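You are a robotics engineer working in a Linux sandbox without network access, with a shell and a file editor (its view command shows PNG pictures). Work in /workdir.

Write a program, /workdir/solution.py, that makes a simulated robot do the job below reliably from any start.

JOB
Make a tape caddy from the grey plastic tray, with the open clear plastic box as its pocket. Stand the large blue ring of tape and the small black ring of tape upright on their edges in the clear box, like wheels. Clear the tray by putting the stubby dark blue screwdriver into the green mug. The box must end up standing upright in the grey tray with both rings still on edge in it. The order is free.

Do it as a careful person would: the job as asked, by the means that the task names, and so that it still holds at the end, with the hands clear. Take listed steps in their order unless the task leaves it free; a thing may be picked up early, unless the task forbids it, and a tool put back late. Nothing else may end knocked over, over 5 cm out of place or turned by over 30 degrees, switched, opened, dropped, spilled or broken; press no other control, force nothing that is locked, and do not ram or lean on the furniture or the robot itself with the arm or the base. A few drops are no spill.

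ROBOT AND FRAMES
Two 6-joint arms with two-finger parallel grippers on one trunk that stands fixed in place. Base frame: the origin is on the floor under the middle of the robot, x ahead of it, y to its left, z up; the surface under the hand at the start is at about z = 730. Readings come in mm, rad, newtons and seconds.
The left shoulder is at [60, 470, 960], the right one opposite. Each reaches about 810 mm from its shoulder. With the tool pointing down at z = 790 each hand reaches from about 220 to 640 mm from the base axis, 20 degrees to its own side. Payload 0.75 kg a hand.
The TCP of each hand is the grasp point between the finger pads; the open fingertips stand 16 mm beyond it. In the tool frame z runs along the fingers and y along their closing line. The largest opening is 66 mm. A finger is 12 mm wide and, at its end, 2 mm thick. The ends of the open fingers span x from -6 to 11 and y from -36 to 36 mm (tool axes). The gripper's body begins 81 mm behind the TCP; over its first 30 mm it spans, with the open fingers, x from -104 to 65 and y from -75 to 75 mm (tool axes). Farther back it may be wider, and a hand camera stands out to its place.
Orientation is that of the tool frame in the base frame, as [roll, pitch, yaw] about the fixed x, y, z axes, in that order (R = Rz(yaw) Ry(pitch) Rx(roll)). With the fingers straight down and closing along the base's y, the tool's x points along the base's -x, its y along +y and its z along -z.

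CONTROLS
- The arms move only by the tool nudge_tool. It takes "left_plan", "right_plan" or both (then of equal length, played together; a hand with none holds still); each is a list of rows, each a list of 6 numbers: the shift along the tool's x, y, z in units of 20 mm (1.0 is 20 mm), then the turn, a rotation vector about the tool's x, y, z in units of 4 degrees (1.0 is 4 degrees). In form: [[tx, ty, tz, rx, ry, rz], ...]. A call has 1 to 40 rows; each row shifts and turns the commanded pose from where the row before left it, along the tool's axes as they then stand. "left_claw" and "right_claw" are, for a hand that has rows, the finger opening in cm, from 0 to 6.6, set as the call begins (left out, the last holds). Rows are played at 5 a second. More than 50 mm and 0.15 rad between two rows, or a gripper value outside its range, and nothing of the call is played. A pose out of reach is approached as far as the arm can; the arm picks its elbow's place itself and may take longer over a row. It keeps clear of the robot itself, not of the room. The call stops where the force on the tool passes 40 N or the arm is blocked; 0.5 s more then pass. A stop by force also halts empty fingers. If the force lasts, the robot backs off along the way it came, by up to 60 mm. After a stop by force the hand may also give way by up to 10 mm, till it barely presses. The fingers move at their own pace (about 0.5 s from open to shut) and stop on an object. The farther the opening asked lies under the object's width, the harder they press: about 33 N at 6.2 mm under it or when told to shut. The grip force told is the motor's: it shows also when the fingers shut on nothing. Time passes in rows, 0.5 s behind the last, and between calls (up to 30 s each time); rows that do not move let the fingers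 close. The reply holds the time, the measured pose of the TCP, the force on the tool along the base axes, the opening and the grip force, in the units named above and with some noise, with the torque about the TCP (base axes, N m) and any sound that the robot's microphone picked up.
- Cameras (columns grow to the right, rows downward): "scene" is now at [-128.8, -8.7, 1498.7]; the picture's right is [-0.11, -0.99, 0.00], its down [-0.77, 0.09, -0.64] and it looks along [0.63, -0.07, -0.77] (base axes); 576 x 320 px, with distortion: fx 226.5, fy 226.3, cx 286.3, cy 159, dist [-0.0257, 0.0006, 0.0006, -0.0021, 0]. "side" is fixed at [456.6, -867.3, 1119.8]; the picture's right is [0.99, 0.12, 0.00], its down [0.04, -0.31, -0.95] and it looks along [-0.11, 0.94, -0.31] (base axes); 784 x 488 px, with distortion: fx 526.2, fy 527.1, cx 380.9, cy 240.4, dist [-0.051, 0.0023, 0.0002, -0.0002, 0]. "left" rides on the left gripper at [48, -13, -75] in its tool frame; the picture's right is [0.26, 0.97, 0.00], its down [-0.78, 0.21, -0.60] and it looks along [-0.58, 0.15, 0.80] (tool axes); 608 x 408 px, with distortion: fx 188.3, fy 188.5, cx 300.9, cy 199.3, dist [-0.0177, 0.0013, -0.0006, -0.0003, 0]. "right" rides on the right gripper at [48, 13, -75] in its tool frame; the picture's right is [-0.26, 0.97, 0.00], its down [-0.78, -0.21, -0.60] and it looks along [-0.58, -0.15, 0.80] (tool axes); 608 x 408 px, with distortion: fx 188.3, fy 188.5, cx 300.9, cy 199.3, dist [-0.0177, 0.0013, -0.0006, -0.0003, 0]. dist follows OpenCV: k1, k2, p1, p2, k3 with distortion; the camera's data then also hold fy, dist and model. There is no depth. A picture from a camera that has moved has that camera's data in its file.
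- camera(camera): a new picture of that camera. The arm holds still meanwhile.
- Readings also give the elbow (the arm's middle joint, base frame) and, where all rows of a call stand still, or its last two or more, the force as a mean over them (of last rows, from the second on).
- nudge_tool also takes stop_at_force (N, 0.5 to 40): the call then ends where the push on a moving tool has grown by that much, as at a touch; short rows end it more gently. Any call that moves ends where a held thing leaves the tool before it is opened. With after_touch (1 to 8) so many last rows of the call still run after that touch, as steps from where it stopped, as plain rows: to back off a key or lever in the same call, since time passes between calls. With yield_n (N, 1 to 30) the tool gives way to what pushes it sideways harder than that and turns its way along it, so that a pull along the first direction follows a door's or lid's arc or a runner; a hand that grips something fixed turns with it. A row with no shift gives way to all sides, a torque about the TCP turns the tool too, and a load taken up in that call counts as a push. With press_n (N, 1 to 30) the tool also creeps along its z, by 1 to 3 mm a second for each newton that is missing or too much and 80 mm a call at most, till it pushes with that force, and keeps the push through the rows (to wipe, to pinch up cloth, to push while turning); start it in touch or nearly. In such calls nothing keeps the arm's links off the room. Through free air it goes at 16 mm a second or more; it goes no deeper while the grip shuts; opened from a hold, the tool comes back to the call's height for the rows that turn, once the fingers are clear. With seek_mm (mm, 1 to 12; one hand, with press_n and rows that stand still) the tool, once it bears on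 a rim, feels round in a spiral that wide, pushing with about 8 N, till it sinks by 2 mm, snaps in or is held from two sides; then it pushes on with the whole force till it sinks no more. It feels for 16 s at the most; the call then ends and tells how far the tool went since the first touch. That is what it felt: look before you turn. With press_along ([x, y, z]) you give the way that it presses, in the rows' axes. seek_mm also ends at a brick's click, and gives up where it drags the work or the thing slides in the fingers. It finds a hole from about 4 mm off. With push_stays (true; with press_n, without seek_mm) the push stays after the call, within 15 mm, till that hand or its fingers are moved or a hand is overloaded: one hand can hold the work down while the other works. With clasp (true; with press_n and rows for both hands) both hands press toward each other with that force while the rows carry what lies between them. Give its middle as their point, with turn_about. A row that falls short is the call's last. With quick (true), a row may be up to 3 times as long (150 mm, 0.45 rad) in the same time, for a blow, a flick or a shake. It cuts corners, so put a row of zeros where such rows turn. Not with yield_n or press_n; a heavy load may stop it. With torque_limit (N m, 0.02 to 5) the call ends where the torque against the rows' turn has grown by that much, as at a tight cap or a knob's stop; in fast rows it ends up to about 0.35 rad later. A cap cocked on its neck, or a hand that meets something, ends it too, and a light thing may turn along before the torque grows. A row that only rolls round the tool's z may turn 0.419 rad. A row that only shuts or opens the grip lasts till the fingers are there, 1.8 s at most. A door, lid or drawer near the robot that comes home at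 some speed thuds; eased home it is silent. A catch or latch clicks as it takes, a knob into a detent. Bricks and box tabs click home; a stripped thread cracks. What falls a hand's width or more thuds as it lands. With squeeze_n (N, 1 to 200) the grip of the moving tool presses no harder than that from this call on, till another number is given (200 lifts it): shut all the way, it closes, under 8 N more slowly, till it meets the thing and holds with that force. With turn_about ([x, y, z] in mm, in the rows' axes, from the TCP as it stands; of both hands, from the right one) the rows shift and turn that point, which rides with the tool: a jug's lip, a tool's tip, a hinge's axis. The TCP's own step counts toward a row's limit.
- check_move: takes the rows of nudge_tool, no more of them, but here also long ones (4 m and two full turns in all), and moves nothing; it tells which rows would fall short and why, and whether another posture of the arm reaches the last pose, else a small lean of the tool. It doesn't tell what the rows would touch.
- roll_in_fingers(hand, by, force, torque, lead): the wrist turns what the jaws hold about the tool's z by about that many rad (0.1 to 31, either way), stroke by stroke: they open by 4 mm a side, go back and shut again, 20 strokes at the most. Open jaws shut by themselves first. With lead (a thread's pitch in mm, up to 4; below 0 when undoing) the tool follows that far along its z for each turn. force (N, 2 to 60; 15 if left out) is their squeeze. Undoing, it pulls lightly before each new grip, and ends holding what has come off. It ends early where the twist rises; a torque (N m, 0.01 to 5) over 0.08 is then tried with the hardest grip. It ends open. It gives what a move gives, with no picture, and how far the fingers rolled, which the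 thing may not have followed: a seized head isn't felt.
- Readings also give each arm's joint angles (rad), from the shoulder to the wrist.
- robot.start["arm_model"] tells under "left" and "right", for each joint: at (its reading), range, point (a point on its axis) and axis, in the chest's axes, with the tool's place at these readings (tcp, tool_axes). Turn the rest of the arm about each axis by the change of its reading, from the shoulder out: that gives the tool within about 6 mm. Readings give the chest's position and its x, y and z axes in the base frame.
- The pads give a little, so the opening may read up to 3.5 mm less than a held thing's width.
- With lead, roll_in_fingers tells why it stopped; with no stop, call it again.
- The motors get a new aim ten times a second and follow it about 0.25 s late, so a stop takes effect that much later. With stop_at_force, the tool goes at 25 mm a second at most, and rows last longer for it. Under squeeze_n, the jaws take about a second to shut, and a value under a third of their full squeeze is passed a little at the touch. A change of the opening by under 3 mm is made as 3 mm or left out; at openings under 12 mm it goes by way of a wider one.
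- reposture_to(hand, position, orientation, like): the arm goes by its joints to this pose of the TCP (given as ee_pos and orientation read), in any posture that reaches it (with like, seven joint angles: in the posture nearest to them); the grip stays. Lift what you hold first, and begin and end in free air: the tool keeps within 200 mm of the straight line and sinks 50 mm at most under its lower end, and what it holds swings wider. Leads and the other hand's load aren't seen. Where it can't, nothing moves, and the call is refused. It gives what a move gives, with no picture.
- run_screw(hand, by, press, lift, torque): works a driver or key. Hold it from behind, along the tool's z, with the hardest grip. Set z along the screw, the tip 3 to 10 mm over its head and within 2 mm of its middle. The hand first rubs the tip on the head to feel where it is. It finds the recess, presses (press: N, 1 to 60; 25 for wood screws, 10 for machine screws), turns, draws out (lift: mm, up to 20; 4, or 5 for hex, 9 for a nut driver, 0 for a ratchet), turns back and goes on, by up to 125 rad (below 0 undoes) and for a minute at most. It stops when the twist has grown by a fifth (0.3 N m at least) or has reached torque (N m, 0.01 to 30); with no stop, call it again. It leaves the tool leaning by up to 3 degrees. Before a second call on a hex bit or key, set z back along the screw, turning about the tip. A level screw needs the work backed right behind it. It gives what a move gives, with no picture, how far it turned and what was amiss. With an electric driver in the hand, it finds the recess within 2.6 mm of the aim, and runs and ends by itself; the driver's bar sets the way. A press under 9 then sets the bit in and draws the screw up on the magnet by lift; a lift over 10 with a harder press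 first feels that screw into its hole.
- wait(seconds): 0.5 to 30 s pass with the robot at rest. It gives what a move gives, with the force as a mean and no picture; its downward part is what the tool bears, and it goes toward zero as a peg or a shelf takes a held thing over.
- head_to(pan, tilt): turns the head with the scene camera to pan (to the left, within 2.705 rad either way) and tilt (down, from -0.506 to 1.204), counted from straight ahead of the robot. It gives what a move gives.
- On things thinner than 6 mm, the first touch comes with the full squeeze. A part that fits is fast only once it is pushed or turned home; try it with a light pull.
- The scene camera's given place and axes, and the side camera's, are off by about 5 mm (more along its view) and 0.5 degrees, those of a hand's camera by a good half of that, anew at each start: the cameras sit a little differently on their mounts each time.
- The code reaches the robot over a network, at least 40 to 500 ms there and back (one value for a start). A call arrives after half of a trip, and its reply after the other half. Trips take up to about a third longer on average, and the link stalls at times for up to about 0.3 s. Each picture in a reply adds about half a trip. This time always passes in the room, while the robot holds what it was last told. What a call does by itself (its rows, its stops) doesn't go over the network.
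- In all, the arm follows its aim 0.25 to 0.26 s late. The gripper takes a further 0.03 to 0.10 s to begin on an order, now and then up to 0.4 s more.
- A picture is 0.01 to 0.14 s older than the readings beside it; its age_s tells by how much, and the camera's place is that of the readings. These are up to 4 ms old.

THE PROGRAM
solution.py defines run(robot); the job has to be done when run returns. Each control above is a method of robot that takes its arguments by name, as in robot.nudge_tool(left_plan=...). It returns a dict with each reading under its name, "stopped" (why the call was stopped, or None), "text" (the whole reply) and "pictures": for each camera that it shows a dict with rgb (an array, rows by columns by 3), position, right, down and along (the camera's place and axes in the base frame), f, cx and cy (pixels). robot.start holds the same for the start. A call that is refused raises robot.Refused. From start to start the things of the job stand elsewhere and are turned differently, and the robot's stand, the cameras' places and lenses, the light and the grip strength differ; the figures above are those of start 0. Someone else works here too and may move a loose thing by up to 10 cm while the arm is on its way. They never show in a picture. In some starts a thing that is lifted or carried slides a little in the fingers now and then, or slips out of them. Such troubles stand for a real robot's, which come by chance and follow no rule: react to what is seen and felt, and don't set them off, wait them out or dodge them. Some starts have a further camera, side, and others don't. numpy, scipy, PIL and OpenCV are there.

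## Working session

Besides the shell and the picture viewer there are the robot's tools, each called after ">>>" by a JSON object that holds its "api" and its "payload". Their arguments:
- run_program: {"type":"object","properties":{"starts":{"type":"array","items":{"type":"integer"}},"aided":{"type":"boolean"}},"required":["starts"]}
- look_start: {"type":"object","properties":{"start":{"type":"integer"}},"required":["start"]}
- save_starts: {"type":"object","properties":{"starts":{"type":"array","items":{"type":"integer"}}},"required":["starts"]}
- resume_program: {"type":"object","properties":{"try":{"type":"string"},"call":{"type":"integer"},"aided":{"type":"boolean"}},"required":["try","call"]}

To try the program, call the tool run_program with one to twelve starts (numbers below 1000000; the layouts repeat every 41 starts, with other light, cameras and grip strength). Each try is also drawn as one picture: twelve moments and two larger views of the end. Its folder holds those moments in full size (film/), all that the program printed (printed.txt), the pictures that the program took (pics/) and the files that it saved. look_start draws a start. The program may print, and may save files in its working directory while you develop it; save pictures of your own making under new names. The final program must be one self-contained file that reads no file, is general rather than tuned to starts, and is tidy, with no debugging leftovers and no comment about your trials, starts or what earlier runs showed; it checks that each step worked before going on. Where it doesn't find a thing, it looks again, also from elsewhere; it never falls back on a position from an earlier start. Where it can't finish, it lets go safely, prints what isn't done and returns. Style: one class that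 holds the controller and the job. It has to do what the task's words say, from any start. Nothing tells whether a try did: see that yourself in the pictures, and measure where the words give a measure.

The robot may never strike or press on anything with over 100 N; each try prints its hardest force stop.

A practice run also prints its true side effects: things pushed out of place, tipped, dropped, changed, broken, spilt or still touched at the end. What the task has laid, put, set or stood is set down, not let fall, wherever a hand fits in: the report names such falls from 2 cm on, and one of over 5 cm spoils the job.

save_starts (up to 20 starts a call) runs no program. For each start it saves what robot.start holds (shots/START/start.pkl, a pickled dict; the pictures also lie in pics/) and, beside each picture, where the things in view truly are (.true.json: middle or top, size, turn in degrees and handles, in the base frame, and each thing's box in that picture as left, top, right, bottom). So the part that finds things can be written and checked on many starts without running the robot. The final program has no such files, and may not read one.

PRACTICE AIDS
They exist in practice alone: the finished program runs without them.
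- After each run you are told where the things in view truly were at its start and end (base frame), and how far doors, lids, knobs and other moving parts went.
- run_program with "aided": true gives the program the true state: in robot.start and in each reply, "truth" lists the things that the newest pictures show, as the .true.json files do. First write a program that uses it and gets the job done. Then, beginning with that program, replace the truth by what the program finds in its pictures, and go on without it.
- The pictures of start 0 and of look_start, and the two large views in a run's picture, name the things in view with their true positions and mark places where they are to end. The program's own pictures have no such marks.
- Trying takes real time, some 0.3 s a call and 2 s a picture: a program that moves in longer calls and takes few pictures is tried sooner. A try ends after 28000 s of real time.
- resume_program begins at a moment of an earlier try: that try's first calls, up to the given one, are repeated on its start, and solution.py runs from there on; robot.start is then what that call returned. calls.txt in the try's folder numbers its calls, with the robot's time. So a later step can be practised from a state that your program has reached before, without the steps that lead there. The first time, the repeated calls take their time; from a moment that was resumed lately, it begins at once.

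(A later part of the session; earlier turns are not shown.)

```bash
cd /workdir; cat > dev/list2.py <<'E'
import json,glob,pickle,sys
for s in range(int(sys.argv[1]),int(sys.argv[2])):
    th={}
    for f in glob.glob(f'shots/{s}/pics/*.true.json'):
        for t in json.load(open(f))['things']:
            th[(t['name'],'top' in t)]=t
    st=pickle.load(open(f'shots/{s}/start.pkl','rb'))
    def g(n,top=False):
        t=th.get((n,top))
        if t is None: return '-'
        c=t.get('centre',t.get('top'))
        return '(%4d,%4d,%4s)'%(c[0],c[1],int(t.get('yaw',0)))
    print('%2d'%s,'tray',g('ball tray',True),'sd',g('stubby screwdriver'),'box',g('spares box'),'blue',g('masking tape'),'blk',g('insulating tape'),'mug',g('mug'),list(st['pictures'])[3:], sorted(set(k[0] for k in th)-{'ball tray','stubby screwdriver','spares box','masking tape','insulating tape','mug','sponge','ball tube','ball tube cap','lid','usb stick'}))
E
python3 dev/list2.py 0 30
python3 - <<'E'
import cv2,numpy as np
ims=[cv2.imread(f'/workdir/shots/{s}/pics/000_scene.png') for s in range(9)]
cv2.imwrite('/workdir/dev/m.png',np.vstack([np.hstack(ims[i*3:i*3+3]) for i in range(3)]))
ims=[cv2.imread(f'/workdir/shots/{s}/pics/000_side.png') for s in [0,2,3,8]]
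cv2.imwrite('/workdir/dev/m2.png',np.vstack([np.hstack(ims[i*2:i*2+2]) for i in range(2)]))
E
```

```text
 0 tray ( 610,-200, -90) sd ( 610,-200, 180) box ( 298,-250,  57) blue ( 373, -71,  -7) blk ( 502,-343, -41) mug ( 494, 270,-113) ['side'] []
 1 tray ( 660,-200, -90) sd ( 660,-200, 180) box ( 472,-245,  89) blue ( 466, -44, -12) blk ( 545,-378,   6) mug ( 493, 242,-153) ['side'] []
 2 tray ( 610,-250, -90) sd ( 610,-250,-180) box ( 320,-395,  18) blue ( 356,-128,  95) blk ( 496,-394, 116) mug ( 548, 201,  80) ['side'] []
 3 tray ( 610,-150, -90) sd ( 610,-150,-180) box ( 385,-282,-178) blue ( 367, -42,-169) blk ( 503,-388,-114) mug ( 468, 299, -22) ['side'] []
 4 tray ( 660,-200, -90) sd ( 660,-200, 180) box ( 418,-317, 129) blue ( 363, -60,  -8) blk ( 554,-397,  87) mug ( 570, 249,  -6) ['side'] []
 5 tray ( 660,-200, -90) sd ( 660,-200, 180) box ( 411,-330, 114) blue ( 364,  10, -22) blk ( 586,-450, -86) mug ( 574, 236, -94) ['side'] []
 6 tray ( 660,-200, -90) sd ( 660,-200, 180) box ( 365,-247, 100) blue ( 444,  79,  89) blk ( 536,-449,  75) mug ( 574, 229, 171) ['side'] []
 7 tray ( 610,-150, -90) sd ( 610,-150, 180) box ( 356,-195, -12) blue ( 338,  87,-145) blk ( 579,-401,  44) mug ( 499, 303, 158) ['side'] []
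 8 tray ( 660,-200, -90) sd ( 660,-200,-180) box ( 364,-228, 170) blue ( 335, -43, -95) blk ( 499,-351, 123) mug ( 533, 225, -56) ['side'] []
 9 tray ( 660,-150, -90) sd ( 660,-150, 180) box ( 384,-266, 102) blue ( 354, -35,  68) blk ( 503,-284, 160) mug ( 596, 310,  69) ['side'] []
10 tray ( 660,-200, -90) sd ( 660,-200, 180) box ( 367,-190,  10) blue ( 416,  27,   2) blk ( 453,-355, 159) mug ( 523, 306,-155) ['side'] []
11 tray ( 660,-250, -90) sd ( 660,-250, 180) box ( 345,-277, 159) blue ( 412, -15,  71) blk ( 450,-408,  -9) mug ( 640, 204,-147) ['side'] []
12 tray ( 660,-250, -90) sd ( 660,-250, 180) box ( 373,-283,-140) blue ( 402, -13, -47) blk ( 514,-433,-112) mug ( 630, 214, -16) ['side'] []
13 tray ( 660,-150, -90) sd ( 660,-150, 180) box ( 345,-190,-180) blue ( 465, -38, -87) blk ( 539,-281,-107) mug ( 518, 309, 170) ['side'] []
14 tray ( 610,-200, -90) sd ( 610,-200, 180) box ( 364,-288,-136) blue ( 361,  87, 153) blk ( 500,-436,  80) mug ( 564, 228, -41) ['side'] []
15 tray ( 660,-200, -90) sd ( 660,-200,-180) box ( 381,-318, 168) blue ( 389,-124,  33) blk ( 541,-381, -61) mug ( 615, 258,  16) ['side'] []
16 tray ( 610,-200, -90) sd ( 610,-200, 180) box ( 352,-219,-171) blue ( 320,  23, 147) blk ( 392,-373,  40) mug ( 432, 294, 120) ['side'] []
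17 tray ( 660,-250, -90) sd ( 660,-250,-180) box ( 402,-269, -60) blue ( 468,  -3,  21) blk ( 527,-433, -79) mug ( 589, 216, -90) ['side'] []
18 tray ( 610,-200, -90) sd ( 610,-200, 180) box ( 367,-290,-127) blue ( 298,-101,-109) blk ( 500,-370, 180) mug ( 589, 254,-120) ['side'] []
19 tray ( 610,-200, -90) sd ( 610,-200, 180) box ( 323,-343,-180) blue ( 286, -78,  87) blk ( 451,-368,   2) mug ( 543, 229,  53) ['side'] []
20 tray ( 610,-200, -90) sd ( 610,-200,-180) box ( 289,-327, 114) blue ( 395, -88, 132) blk ( 452,-389,-132) mug ( 498, 232, -86) ['side'] []
21 tray ( 660,-150, -90) sd ( 660,-150, 180) box ( 362,-222, 163) blue ( 360,  42,  95) blk ( 480,-340, -93) mug ( 596, 285, -35) ['side'] []
22 tray ( 660,-150, -90) sd ( 660,-150, 180) box ( 402,-189, -10) blue ( 443,  54,  13) blk ( 547,-356, -23) mug ( 485, 277, 178) ['side'] []
23 tray ( 610,-200, -90) sd ( 610,-200, 180) box ( 377,-229,  33) blue ( 378, -58, -88) blk ( 410,-362,  82) mug ( 543, 206,-154) ['side'] []
24 tray ( 610,-150, -90) sd ( 610,-150, 180) box ( 317,-192, 137) blue ( 275,  37,  -4) blk ( 461,-285, -64) mug ( 595, 277, -26) ['side'] []
25 tray ( 610,-150, -90) sd ( 610,-150,-180) box ( 358,-214,-132) blue ( 312, -24,  71) blk ( 582,-412,  95) mug ( 447, 326, -75) ['side'] []
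26 tray ( 610,-200, -90) sd ( 610,-200, 180) box ( 353,-333, 179) blue ( 365,  49,  19) blk ( 495,-355,  17) mug ( 553, 276,  97) ['side'] []
27 tray ( 660,-250, -90) sd ( 660,-250,-180) box ( 459,-180, -75) blue ( 468,  37, 169) blk ( 454,-420,-110) mug ( 533, 232, -63) ['side'] []
28 tray ( 660,-200, -90) sd ( 660,-200,-180) box ( 404,-279, -84) blue ( 357,  26, 180) blk ( 541,-412,-116) mug ( 537, 272, 127) ['side'] []
29 tray ( 610,-250, -90) sd ( 610,-250, 180) box ( 357,-299, 140) blue ( 349, -76,   6) blk ( 525,-497,-117) mug ( 504, 195,-171) ['side'] []
```

View /workdir/dev/m.png

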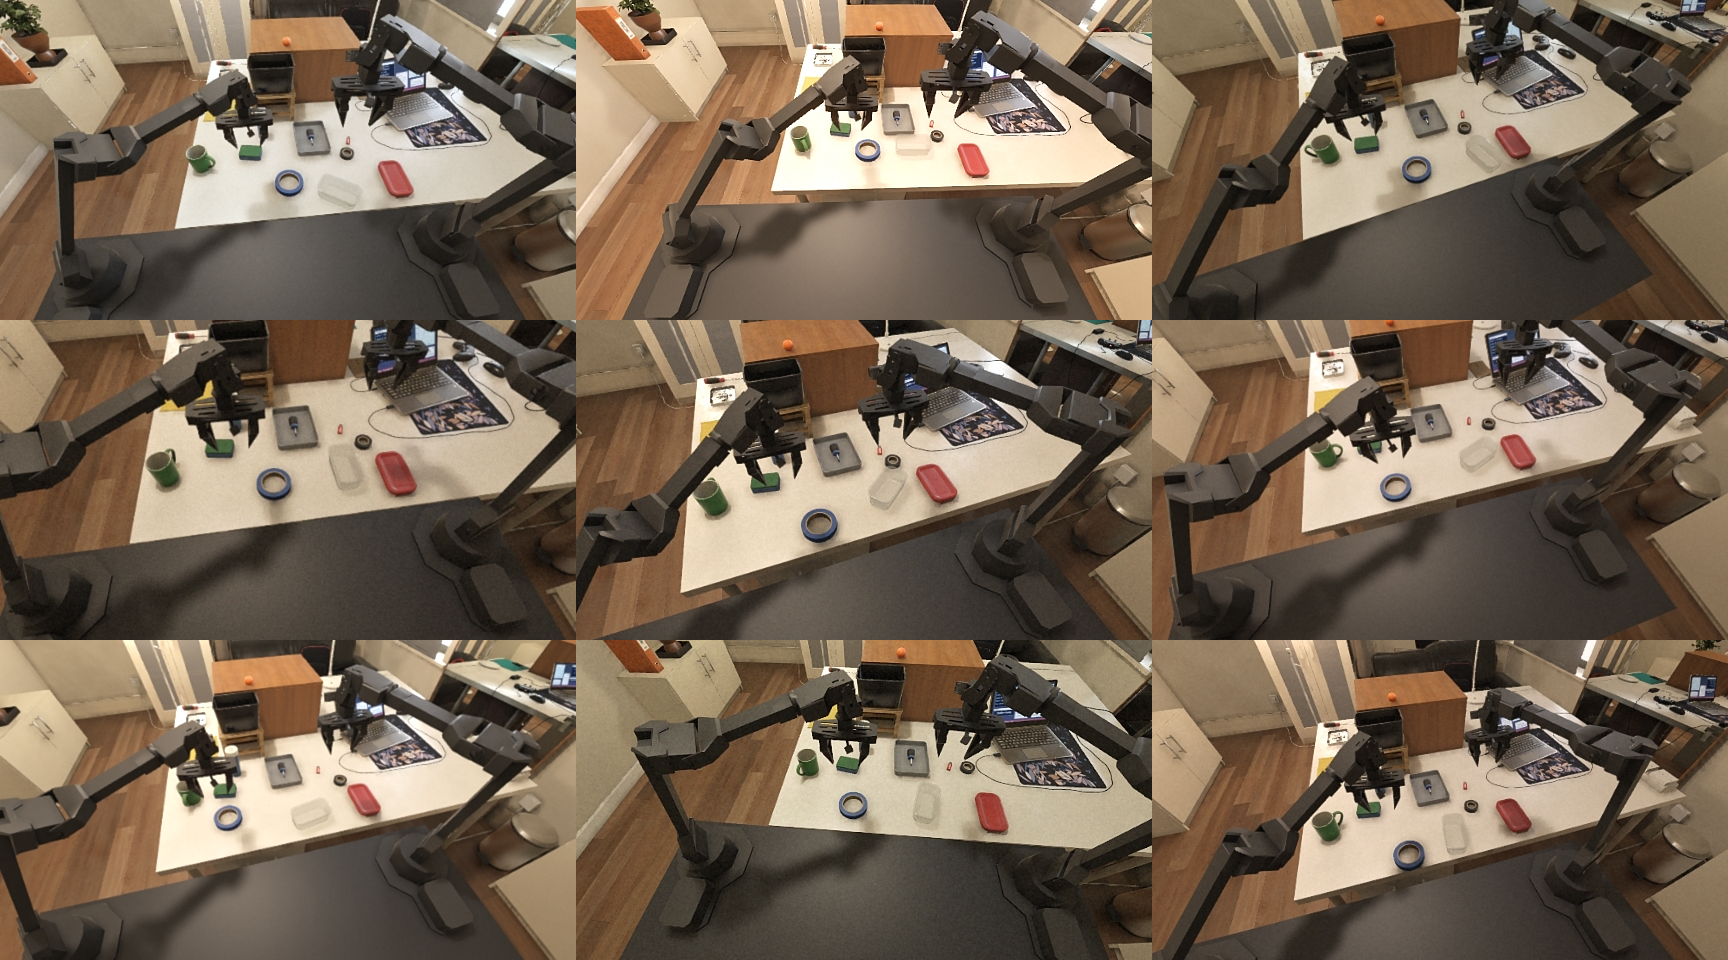

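View /workdir/dev/m2.png

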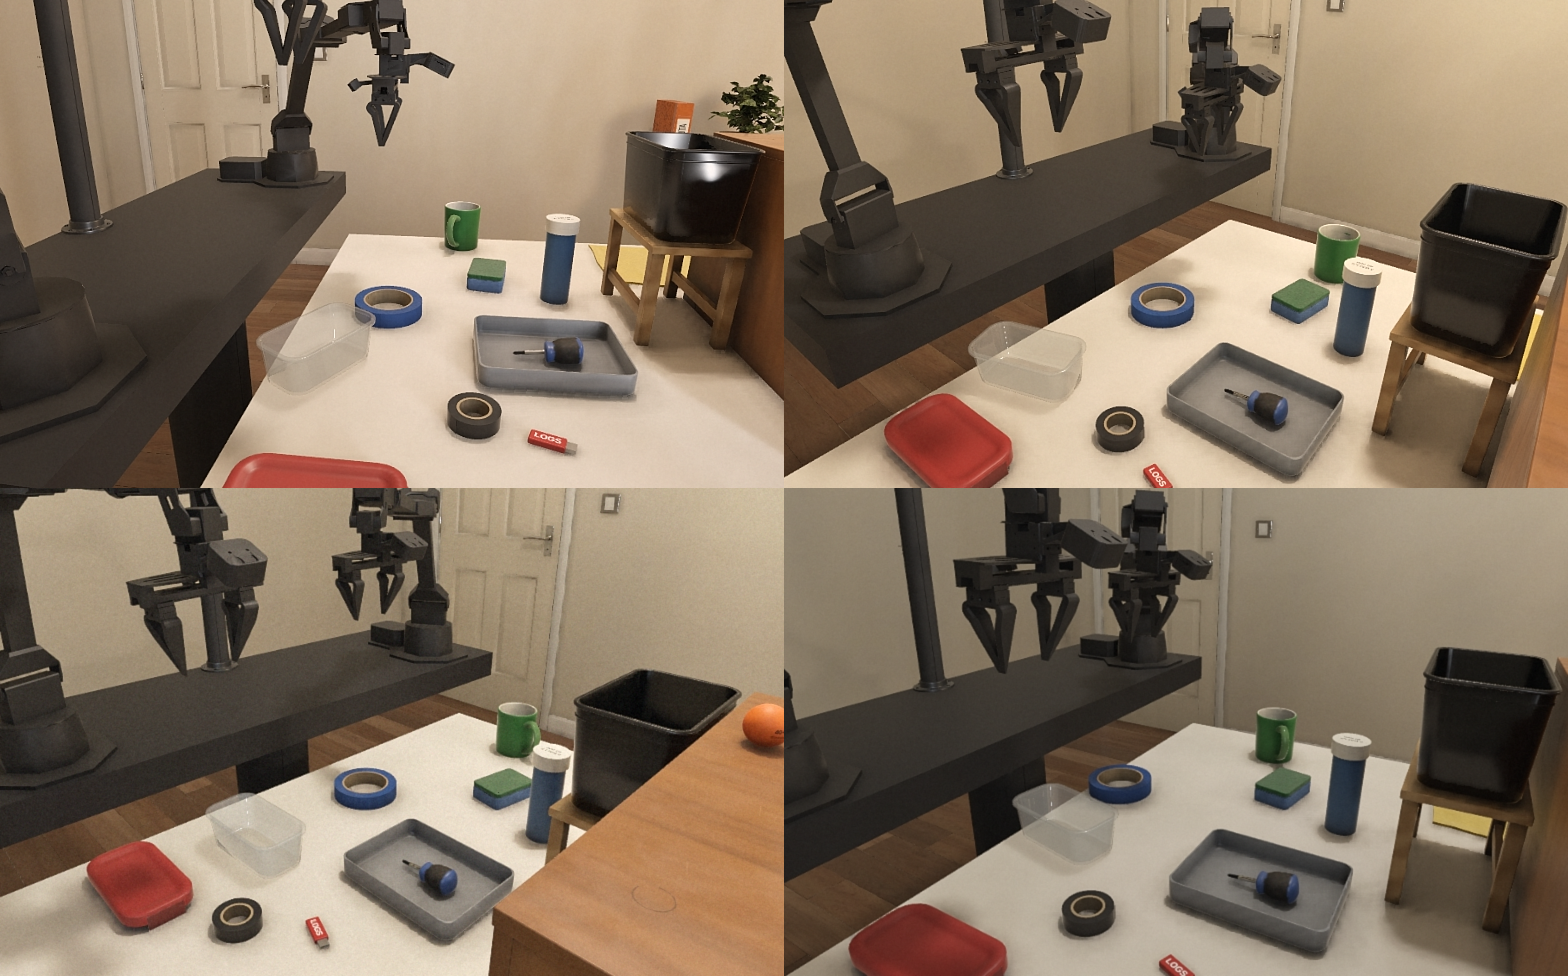

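```bash
cd /workdir; cat > solution.py <<'E'
import numpy as np, pickle, time
from scipy.spatial.transform import Rotation as Rot
LOG=[]
def pose(r,h):
    return np.array(r[h+'_ee_pos'],float), Rot.from_euler('xyz',r[h+'_orientation']).as_matrix()
def tool(az,tilt):
    R0=np.diag([-1.,1,-1])
    return Rot.from_euler('z',az,degrees=True).as_matrix()@Rot.from_euler('y',-tilt,degrees=True).as_matrix()@R0
def rows(p0,R0,p1,R1,step=30,ang=0.12):
    rv=Rot.from_matrix(R0.T@R1).as_rotvec()
    n=max(1,int(np.ceil(max(np.linalg.norm(p1-p0)/step,np.linalg.norm(rv)/ang))))
    out=[];R=R0
    for i in range(n):
        out.append(list(R.T@(p1-p0)/n/20)+list(np.degrees(rv)/n/4))
        R=R@Rot.from_rotvec(rv/n).as_matrix()
    return [[float(v) for v in r] for r in out]
def run(robot):
    r=robot.start
    print([m for m in dir(robot) if not m.startswith('_')])
    cmd={h:pose(r,h) for h in ('left','right')}
    def go(h,p,R,**k):
        p=np.array(p,float)
        rr=robot.nudge_tool(**{h+'_plan':rows(*cmd[h],p,R)},**k)
        cmd[h]=(p,R)
        pm,Rm=pose(rr,h)
        print(h,'cmd',p,'err',np.round(pm-p,1),np.round(np.degrees(Rot.from_matrix(Rm@R.T).as_rotvec()),1),rr['clock'],rr['stopped'],list(rr['pictures']),rr[h+'_force'])
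        LOG.append(rr)
        return rr
    def cam(c):
        rr=robot.camera(camera=c);LOG.append(rr);return rr
    rr=go('left',[300,300,1000],tool(0,0));print(rr['text']);print(rr.keys())
    rr=go('right',[300,-250,950],tool(0,0))
    rr=cam('right');print(rr['text'])
    for i in range(3):
        rr=go('right',[300,-250,950],tool(0,0))
    go('right',[300,-250,860],tool(0,0));cam('right')
    go('right',[300,-250,860],tool(57,0));cam('right')
    go('right',[370,-90,860],tool(45,0));cam('right')
    go('right',[480,-340,860],tool(20,0));cam('right')
    go('right',[560,-220,880],tool(20,0));cam('right')
    go('right',[600,-200,850],tool(20,30));cam('right');cam('side')
    go('right',[600,-200,850],tool(80,45));cam('right');cam('side')
    rr=robot.check_move(right_plan=[[0,0,10,0,0,0]]);print(rr['text'])
    go('right',[400,-400,950],tool(0,0));cam('scene')
    go('left',[450,270,920],tool(-20,0));cam('left')
    pickle.dump(LOG,open('log.pkl','wb'))
E
```

```text
(no output)
```

>>> {"api": "run_program", "payload": {"starts": [0], "aided": true}}

```text
start 0: the program ran to its end; ended at 36 s after 27 calls; force stops 0; side effects: none; picture: runs/003_start0/film.png
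truly, at the start (base frame, mm): masking tape middle [373.0, -71.0, 742.0], turned -7.0 degrees; spares box top [298.0, -250.0, 734.0], turned 57.0 degrees; insulating tape middle [502.0, -343.0, 739.0], turned -41.0 degrees; stubby screwdriver middle [610.0, -200.0, 750.0], turned 180.0 degrees; mug middle [494.0, 270.0, 777.0], turned -113.0 degrees; spares box middle [298.0, -250.0, 760.0], turned 57.0 degrees; ball tray top [610.0, -200.0, 734.0], turned -90.0 degrees; sponge middle [545.0, 80.0, 746.0]; ball tube cap middle [660.0, 20.0, 868.0], turned 180.0 degrees; ball tube middle [660.0, 20.0, 797.0], turned 180.0 degrees
truly, at the end (base frame, mm): masking tape middle [373.0, -71.0, 742.0], turned -7.0 degrees; spares box top [298.0, -250.0, 734.0], turned 57.0 degrees; insulating tape middle [502.0, -343.0, 739.0], turned -41.0 degrees; stubby screwdriver middle [610.0, -200.0, 750.0], turned 180.0 degrees; mug middle [494.0, 270.0, 777.0], turned -113.0 degrees; spares box middle [298.0, -250.0, 760.0], turned 57.0 degrees; ball tray top [610.0, -200.0, 734.0], turned -90.0 degrees; lid middle [350.0, -500.0, 748.0], turned 180.0 degrees; usb stick middle [586.0, -375.0, 734.0], turned -110.0 degrees; sponge middle [545.0, 80.0, 746.0]; ball tube cap middle [660.0, 20.0, 868.0], turned 180.0 degrees; ball tray middle [610.0, -200.0, 746.0], turned -90.0 degrees; ball tube middle [660.0, 20.0, 797.0], turned 180.0 degrees; gamepad plug middle [673.0, -611.0, 742.0], turned 13.0 degrees
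 0.003, 1.356, 0.616]
left_elbow: [65.1, 465.8, 1265.8]
right_ee_pos: [278.4, -219.1, 1138.9]
right_orientation: [-3.135, -0.006, -3.14]
right_force: [3.9, 4.3, 4.9]
right_ft_torque: [-0.26, 0.15, 0.01]
right_width: 66.1
right_finger_force: 0.1
right_joint angles: [0.855, -0.051, 0.0, 1.365, 0.0, 1.836, 0.852]
right_elbow: [88.9, -437.1, 1263.0]
left joints allow a turn about the tool's z of: [3.665, -2.443]
chest position: [-0.3, -0.0, 960.1]
chest axes: [[1.0, 0.0, 0.0], [0.0, 1.0, 0.0], [0.0, 0.0, 1.0]]
head pan, tilt: [-0.112, 0.883]
dict_keys(['stopped', 'text', 'clock', 'left_ee_pos', 'left_orientation', 'left_force', 'left_ft_torque', 'left_width', 'left_finger_force', 'left_joint angles', 'left_elbow', 'right_ee_pos', 'right_orientation', 'right_force', 'right_ft_torque', 'right_width', 'right_finger_force', 'right_joint angles', 'right_elbow', "left joints allow a turn about the tool's z of", 'chest position', 'chest axes', 'head pan, tilt', 'truth', 'pictures'])
right cmd [ 300. -250.  950.] err [1.3 1.4 6.1] [ 0.4 -0.5  0.1] 4.8 None [] [-0.1, 1.6, 5.7]
taken
right cmd [ 300. -250.  950.] err [1.4 0.8 4.7] [ 0.4 -0.4  0.1] 6.4 None [] [0.7, 0.5, 6.6]
right cmd [ 300. -250.  950.] err [1.3 0.7 4.4] [ 0.4 -0.4  0.1] 7.5 None [] [-0.2, 1.0, 5.2]
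right cmd [ 300. -250.  950.] err [1.3 0.6 4.2] [ 0.4 -0.3  0.1] 8.6 None [] [-0.3, 0.3, 5.8]
right cmd [ 300. -250.  860.] err [3.5 2.4 5.9] [ 0.5 -0.4  0.1] 10.0 None [] [3.0, 1.4, 4.6]
right cmd [ 300. -250.  860.] err [2.  2.2 3.3] [ 0.5 -0.5 -0.7] 13.2 None [] [-2.6, -1.6, 2.1]
right cmd [370. -90. 860.] err [-0.2 -1.3  2.2] [ 0.1 -0.1  0.3] 15.8 None [] [-10.4, -14.2, 0.5]
right cmd [ 480. -340.  860.] err [ -2.9   1.1 -10.1] [-0.   1.5  0. ] 19.3 None [] [-6.2, -2.1, -6.7]
right cmd [ 560. -220.  880.] err [-0.9  0.5  0.9] [0.3 0.2 0.1] 21.7 None [] [-22.6, -11.4, -1.6]
right cmd [ 600. -200.  850.] err [ -3.2  -1.9 -20.9] [-0.7  2.4 -0.2] 24.1 None [] [20.0, 9.2, -6.6]
right cmd [ 600. -200.  850.] err [-2.1  1.8 -0.3] [ 0.2  0.4 -0.3] 27.9 None [] [-20.3, -4.8, 3.3]
right hand would fall short: row 1 (row 1: joint 2 at its end (1 is at the shoulder); short by 57.0 mm and 0.0 rad; no clear posture reaches the last pose from here; it does with the tool turned by [-0.052, -0.367, -0.384] rad about the base axes)
right cmd [ 400. -400.  950.] err [ 1.8  3.2 -8. ] [0.4 0.7 0.2] 33.0 None [] [14.9, 3.7, -2.0]
left cmd [450. 270. 920.] err [-4.1  1.   4.2] [-0.6  0.3  0.3] 35.7 None [] [-15.7, 7.6, -2.4]
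```

```bash
cd /workdir/runs/003_start0; ls -R . | head -80; cat calls.txt | cut -c1-200 | head; head -30 printed.txt; python3 - <<'E'
import cv2,numpy as np,glob
fs=sorted(glob.glob('pics/*right.png'))
print(fs)
ims=[cv2.imread(f) for f in fs][-8:]+[cv2.imread(sorted(glob.glob('pics/*left.png'))[-1])]
cv2.imwrite('/workdir/dev/m.png',np.vstack([np.hstack(ims[i*3:i*3+3]) for i in range(3)]))
E
```

```text
.:
calls.txt
film
film.png
log.pkl
pics
printed.txt
solution.py

./film:
00_0s.png
01_5s.png
02_5s.png
03_10s.png
04_16s.png
05_22s.png
06_22s.png
07_28s.png
08_33s.png
09_33s.png
10_33s.png
11_36s.png

./pics:
000_left.json
000_left.png
000_right.json
000_right.png
000_scene.json
000_scene.png
000_side.json
000_side.png
003_right.json
003_right.png
009_right.json
009_right.png
012_right.json
012_right.png
015_right.json
015_right.png
017_right.json
017_right.png
020_right.json
020_right.png
022_right.json
022_right.png
023_side.json
023_side.png
026_right.json
026_right.png
027_side.json
027_side.png
031_scene.json
031_scene.png
033_left.json
033_left.png
1 2.5 s nudge_tool
2 4.8 s nudge_tool
3 5.2 s camera
4 6.4 s nudge_tool
5 7.5 s nudge_tool
6 8.6 s nudge_tool
7 10.0 s nudge_tool
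8 10.4 s camera
9 13.2 s nudge_tool
10 13.6 s camera
['Refused', 'start']
left cmd [ 300.  300. 1000.] err [ 1.5 -2.  -0.6] [0.2 0.5 0. ] 2.5 None [] [10.4, -8.3, 5.5]
clock: 2.5
left_ee_pos: [301.5, 298.0, 999.4]
left_orientation: [3.138, -0.009, -3.141]
left_force: [10.4, -8.3, 5.5]
left_ft_torque: [0.3, 0.24, -0.03]
left_width: 66.1
left_finger_force: 0.0
left_joint angles: [0.618, -0.176, 0.0, 1.972, 0.003, 1.356, 0.616]
left_elbow: [65.1, 465.8, 1265.8]
right_ee_pos: [278.4, -219.1, 1138.9]
right_orientation: [-3.135, -0.006, -3.14]
right_force: [3.9, 4.3, 4.9]
right_ft_torque: [-0.26, 0.15, 0.01]
right_width: 66.1
right_finger_force: 0.1
right_joint angles: [0.855, -0.051, 0.0, 1.365, 0.0, 1.836, 0.852]
right_elbow: [88.9, -437.1, 1263.0]
left joints allow a turn about the tool's z of: [3.665, -2.443]
chest position: [-0.3, -0.0, 960.1]
chest axes: [[1.0, 0.0, 0.0], [0.0, 1.0, 0.0], [0.0, 0.0, 1.0]]
head pan, tilt: [-0.112, 0.883]
dict_keys(['stopped', 'text', 'clock', 'left_ee_pos', 'left_orientation', 'left_force', 'left_ft_torque', 'left_width', 'left_finger_force', 'left_joint angles', 'left_elbow', 'right_ee_pos', 'right_orientation', 'right_force', 'right_ft_torque', 'right_width', 'right_finger_force', 'right_joint angles', 'right_elbow', "left joints allow a turn about the tool's z of", 'chest position', 'chest axes', 'head pan, tilt', 'truth', 'pictures'])
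right cmd [ 300. -250.  950.] err [1.3 1.4 6.1] [ 0.4 -0.5  0.1] 4.8 None [] [-0.1, 1.6, 5.7]
taken
right cmd [ 300. -250.  950.] err [1.4 0.8 4.7] [ 0.4 -0.4  0.1] 6.4 None [] [0.7, 0.5, 6.6]
right cmd [ 300. -250.  950.] err [1.3 0.7 4.4] [ 0.4 -0.4  0.1] 7.5 None [] [-0.2, 1.0, 5.2]
right cmd [ 300. -250.  950.] err [1.3 0.6 4.2] [ 0.4 -0.3  0.1] 8.6 None [] [-0.3, 0.3, 5.8]
right cmd [ 300. -250.  860.] err [3.5 2.4 5.9] [ 0.5 -0.4  0.1] 10.0 None [] [3.0, 1.4, 4.6]
['pics/000_right.png', 'pics/003_right.png', 'pics/009_right.png', 'pics/012_right.png', 'pics/015_right.png', 'pics/017_right.png', 'pics/020_right.png', 'pics/022_right.png', 'pics/026_right.png']
```

View /workdir/dev/m.png

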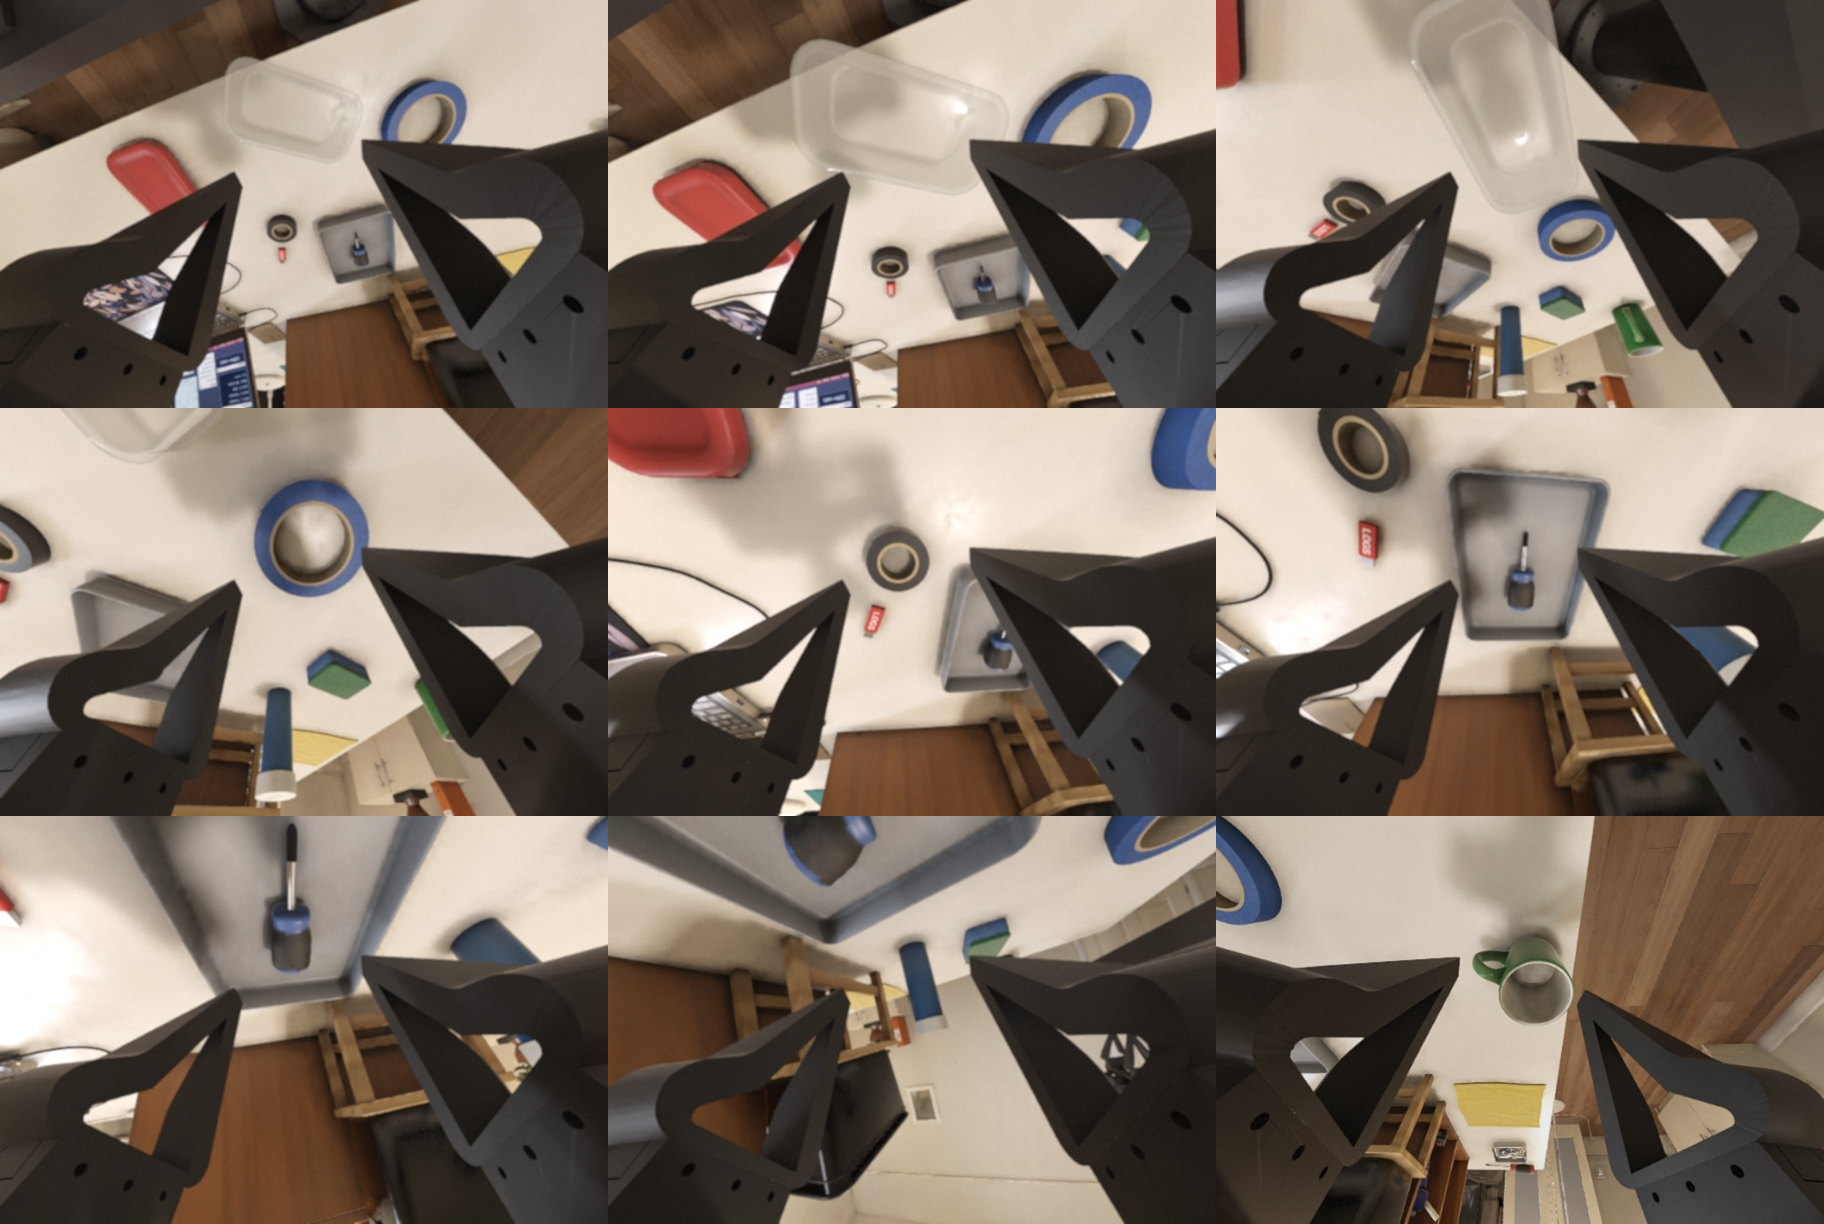

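```bash
cd /workdir; cat > dev/common.py <<'E'
import numpy as np, cv2, pickle, json, glob
from scipy.spatial.transform import Rotation as Rot
def Rz(d): return Rot.from_euler('z',d,degrees=True).as_matrix()
class Cam:
    def __init__(s,p):
        s.p=np.array(p['position'],float)
        R=np.array([p['right'],p['down'],p['along']],float).T
        u,_,v=np.linalg.svd(R); s.R=u@v
        s.f=np.array([p['f'],p.get('fy',p['f'])]);s.c=np.array([p['cx'],p['cy']]);s.d=np.array(p.get('dist',[0]*5),float)
        s.rgb=p.get('rgb')
    def proj(s,P,R=None,p=None):
        R=s.R if R is None else R;p=s.p if p is None else p
        q=(np.asarray(P,float)-p)@R
        z=np.maximum(q[...,2],1e-3);x=q[...,0]/z;y=q[...,1]/z
        r2=np.minimum(x*x+y*y,6);k1,k2,p1,p2,k3=s.d
        g=1+k1*r2+k2*r2*r2
        return np.stack([x*g+2*p1*x*y+p2*(r2+2*x*x),y*g+p1*(r2+2*y*y)+2*p2*x*y],-1)*s.f+s.c
    def ray(s,uv):
        uv=np.asarray(uv,float).reshape(-1,1,2)
        K=np.array([[s.f[0],0,s.c[0]],[0,s.f[1],s.c[1]],[0,0,1]])
        n=cv2.undistortPoints(uv,K,s.d).reshape(-1,2)
        return np.c_[n,np.ones(len(n))]@s.R.T
    def onz(s,uv,z):
        d=s.ray(uv);return s.p+d*((z-s.p[2])/d[:,2])[:,None]
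def circle(c,r,z,n=72):
    a=np.linspace(0,2*np.pi,n,endpoint=False);return np.c_[c[0]+r*np.cos(a),c[1]+r*np.sin(a),np.full(n,z)]
def rrect(c,yaw,L,W,r,z,n=8):
    P=[]
    for k,(sx,sy) in enumerate([(1,1),(-1,1),(-1,-1),(1,-1)]):
        for a in np.linspace(k*np.pi/2,(k+1)*np.pi/2,n):
            P.append([sx*(L/2-r)+r*np.cos(a),sy*(W/2-r)+r*np.sin(a),0])
    P=np.array(P)@Rz(yaw).T+[c[0],c[1],z]
    return P
def truth(r):
    return {t['name']+('_top' if 'top' in t else ''):t for t in r}
def draw(im,uv,col,S=1,closed=True):
    cv2.polylines(im,[np.round(np.clip((uv+0.5)*S-0.5,-5000,5000)*16).astype(np.int32)],closed,col,1,cv2.LINE_AA,4)
def mosaic(ims,nc,path):
    ims=list(ims)
    while len(ims)%nc: ims.append(np.zeros_like(ims[0]))
    cv2.imwrite(path,np.vstack([np.hstack(ims[i:i+nc]) for i in range(0,len(ims),nc)])[...,::-1])
E
cat > dev/t1.py <<'E'
from common import *
L=pickle.load(open('../runs/003_start0/log.pkl','rb'))
T={}
for r in L:
    T.update(truth(r.get('truth',[])))
for k,v in T.items(): print(k,v)
ims=[]
for r in L:
    for c,p in r['pictures'].items():
        if c in('right','left'):
            C=Cam(p);im=C.rgb.copy()
            for P in [circle(T['masking tape']['centre'],56,755),circle(T['insulating tape']['centre'],31,749),rrect([610,-200],0,200,150,12,762),rrect([298,-250],57,162,90,20,791),rrect([298,-250],57,130,58,10,734),circle([501,287],39,825)]:
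                draw(im,C.proj(P),(255,0,255))
            ims.append(im)
mosaic(ims[:6],3,'m.png')
E
cd dev; python3 t1.py
```

```text
masking tape {'name': 'masking tape', 'centre': [373.0, -71.0, 742.0], 'size': [112.0, 112.0, 25.0], 'yaw': -7.0, 'tilt': 0, 'foot_top_z': [730.0, 755.0]}
spares box_top {'name': 'spares box', 'top': [298.0, -250.0, 734.0], 'size': [130.0, 58.0], 'yaw': 57.0}
insulating tape {'name': 'insulating tape', 'centre': [502.0, -343.0, 739.0], 'size': [62.0, 62.0, 19.0], 'yaw': -41.0, 'tilt': 0, 'foot_top_z': [730.0, 749.0]}
stubby screwdriver {'name': 'stubby screwdriver', 'centre': [610.0, -200.0, 750.0], 'size': [95.0, 36.0, 33.0], 'yaw': 180.0, 'tilt': 0, 'foot_top_z': [734.0, 767.0], 'handles': [[636.0, -200.0, 750.0]]}
mug {'name': 'mug', 'centre': [494.0, 270.0, 777.0], 'size': [116.0, 78.0, 95.0], 'yaw': -113.0, 'tilt': 0, 'foot_top_z': [730.0, 825.0], 'handles': [[473.0, 221.0, 785.0]]}
spares box {'name': 'spares box', 'centre': [298.0, -250.0, 760.0], 'size': [162.0, 90.0, 61.0], 'yaw': 57.0, 'tilt': 0, 'foot_top_z': [730.0, 791.0]}
ball tray_top {'name': 'ball tray', 'top': [610.0, -200.0, 734.0], 'size': [144.0, 194.0], 'yaw': -90.0}
sponge {'name': 'sponge', 'centre': [545.0, 80.0, 746.0], 'corners': [[567.0, 30.0, 733.0], [582.0, 119.0, 733.0], [523.0, 129.0, 747.0], [508.0, 41.0, 759.0]], 'top_z': 762.0}
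lid {'name': 'lid', 'centre': [350.0, -500.0, 748.0], 'size': [170.0, 98.0, 17.0], 'yaw': 180.0, 'tilt': 0, 'foot_top_z': [740.0, 757.0]}
usb stick {'name': 'usb stick', 'centre': [586.0, -375.0, 734.0], 'size': [18.0, 8.0, 51.0], 'yaw': -110.0, 'tilt': 90, 'foot_top_z': [730.0, 738.0]}
ball tray {'name': 'ball tray', 'centre': [610.0, -200.0, 746.0], 'size': [150.0, 200.0, 32.0], 'yaw': -90.0, 'tilt': 0, 'foot_top_z': [730.0, 762.0]}
ball tube cap {'name': 'ball tube cap', 'centre': [660.0, 20.0, 868.0], 'size': [56.0, 56.0, 22.0], 'yaw': 180.0, 'tilt': 0, 'foot_top_z': [857.0, 879.0]}
ball tube {'name': 'ball tube', 'centre': [660.0, 20.0, 797.0], 'size': [49.0, 49.0, 135.0], 'yaw': 180.0, 'tilt': 0, 'foot_top_z': [730.0, 865.0]}
round laptop jack {'name': 'round laptop jack', 'centre': [792.0, -586.0, 742.0], 'size': [10.0, 10.0, 35.0], 'yaw': 13.0, 'tilt': 90, 'foot_top_z': [737.0, 747.0]}
wooden riser {'name': 'wooden riser', 'centre': [817.0, -38.0, 809.0], 'size': [136.0, 210.0, 158.0], 'yaw': 180.0, 'tilt': 0, 'foot_top_z': [730.0, 888.0]}
plastic tub {'name': 'plastic tub', 'centre': [817.0, -38.0, 956.0], 'size': [136.0, 204.0, 136.0], 'yaw': 180.0, 'tilt': 0, 'foot_top_z': [888.0, 1024.0]}
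table tennis ball {'name': 'table tennis ball', 'centre': [942.0, -120.0, 1046.0], 'size': [40.0, 40.0, 40.0], 'yaw': 44.0, 'tilt': 0, 'foot_top_z': [1026.0, 1066.0]}
gamepad plug {'name': 'gamepad plug', 'centre': [673.0, -611.0, 742.0], 'size': [16.0, 8.0, 43.0], 'yaw': 13.0, 'tilt': 90, 'foot_top_z': [738.0, 746.0]}
```

View /workdir/dev/m.png

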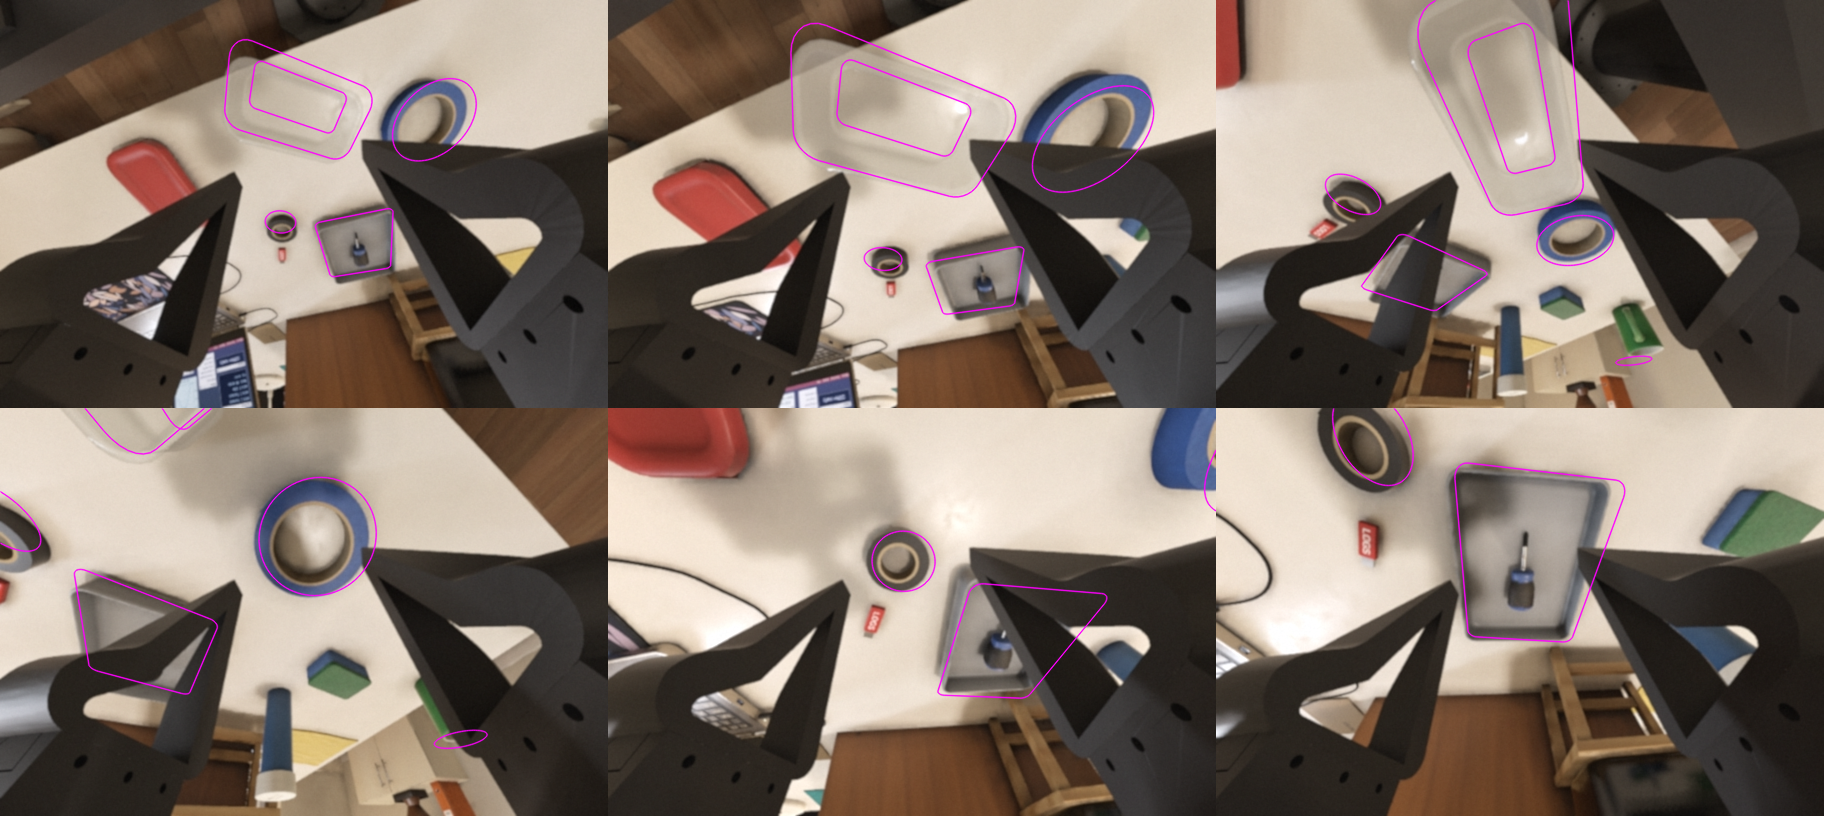

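View /workdir/runs/003_start0/pics/027_side.png

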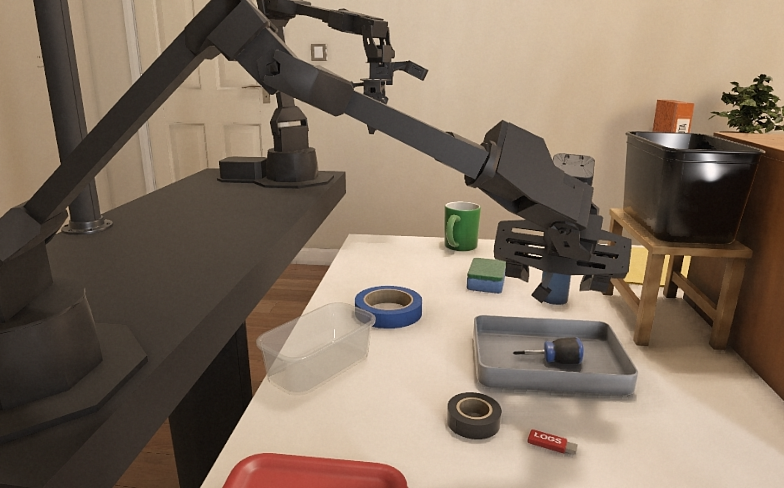

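```bash
cd /workdir/dev; python3 - <<'E'
from common import *
def crop(f,x,y,w,h,S):
    im=cv2.imread(f)[...,::-1][y:y+h,x:x+w]
    return cv2.resize(im,None,fx=S,fy=S,interpolation=cv2.INTER_CUBIC)
d='../runs/003_start0/pics/'
ims=[crop(d+'027_side.png',245,280,200,130,4),crop(d+'027_side.png',440,305,200,130,4),crop(d+'009_right.png',150,0,266,173,3)[:520,:800],crop(d+'022_right.png',150,0,266,173,3)]
ims=[cv2.resize(i,(800,520)) for i in ims]
mosaic(ims,2,'m.png')
E
```

```text
(no output)
```

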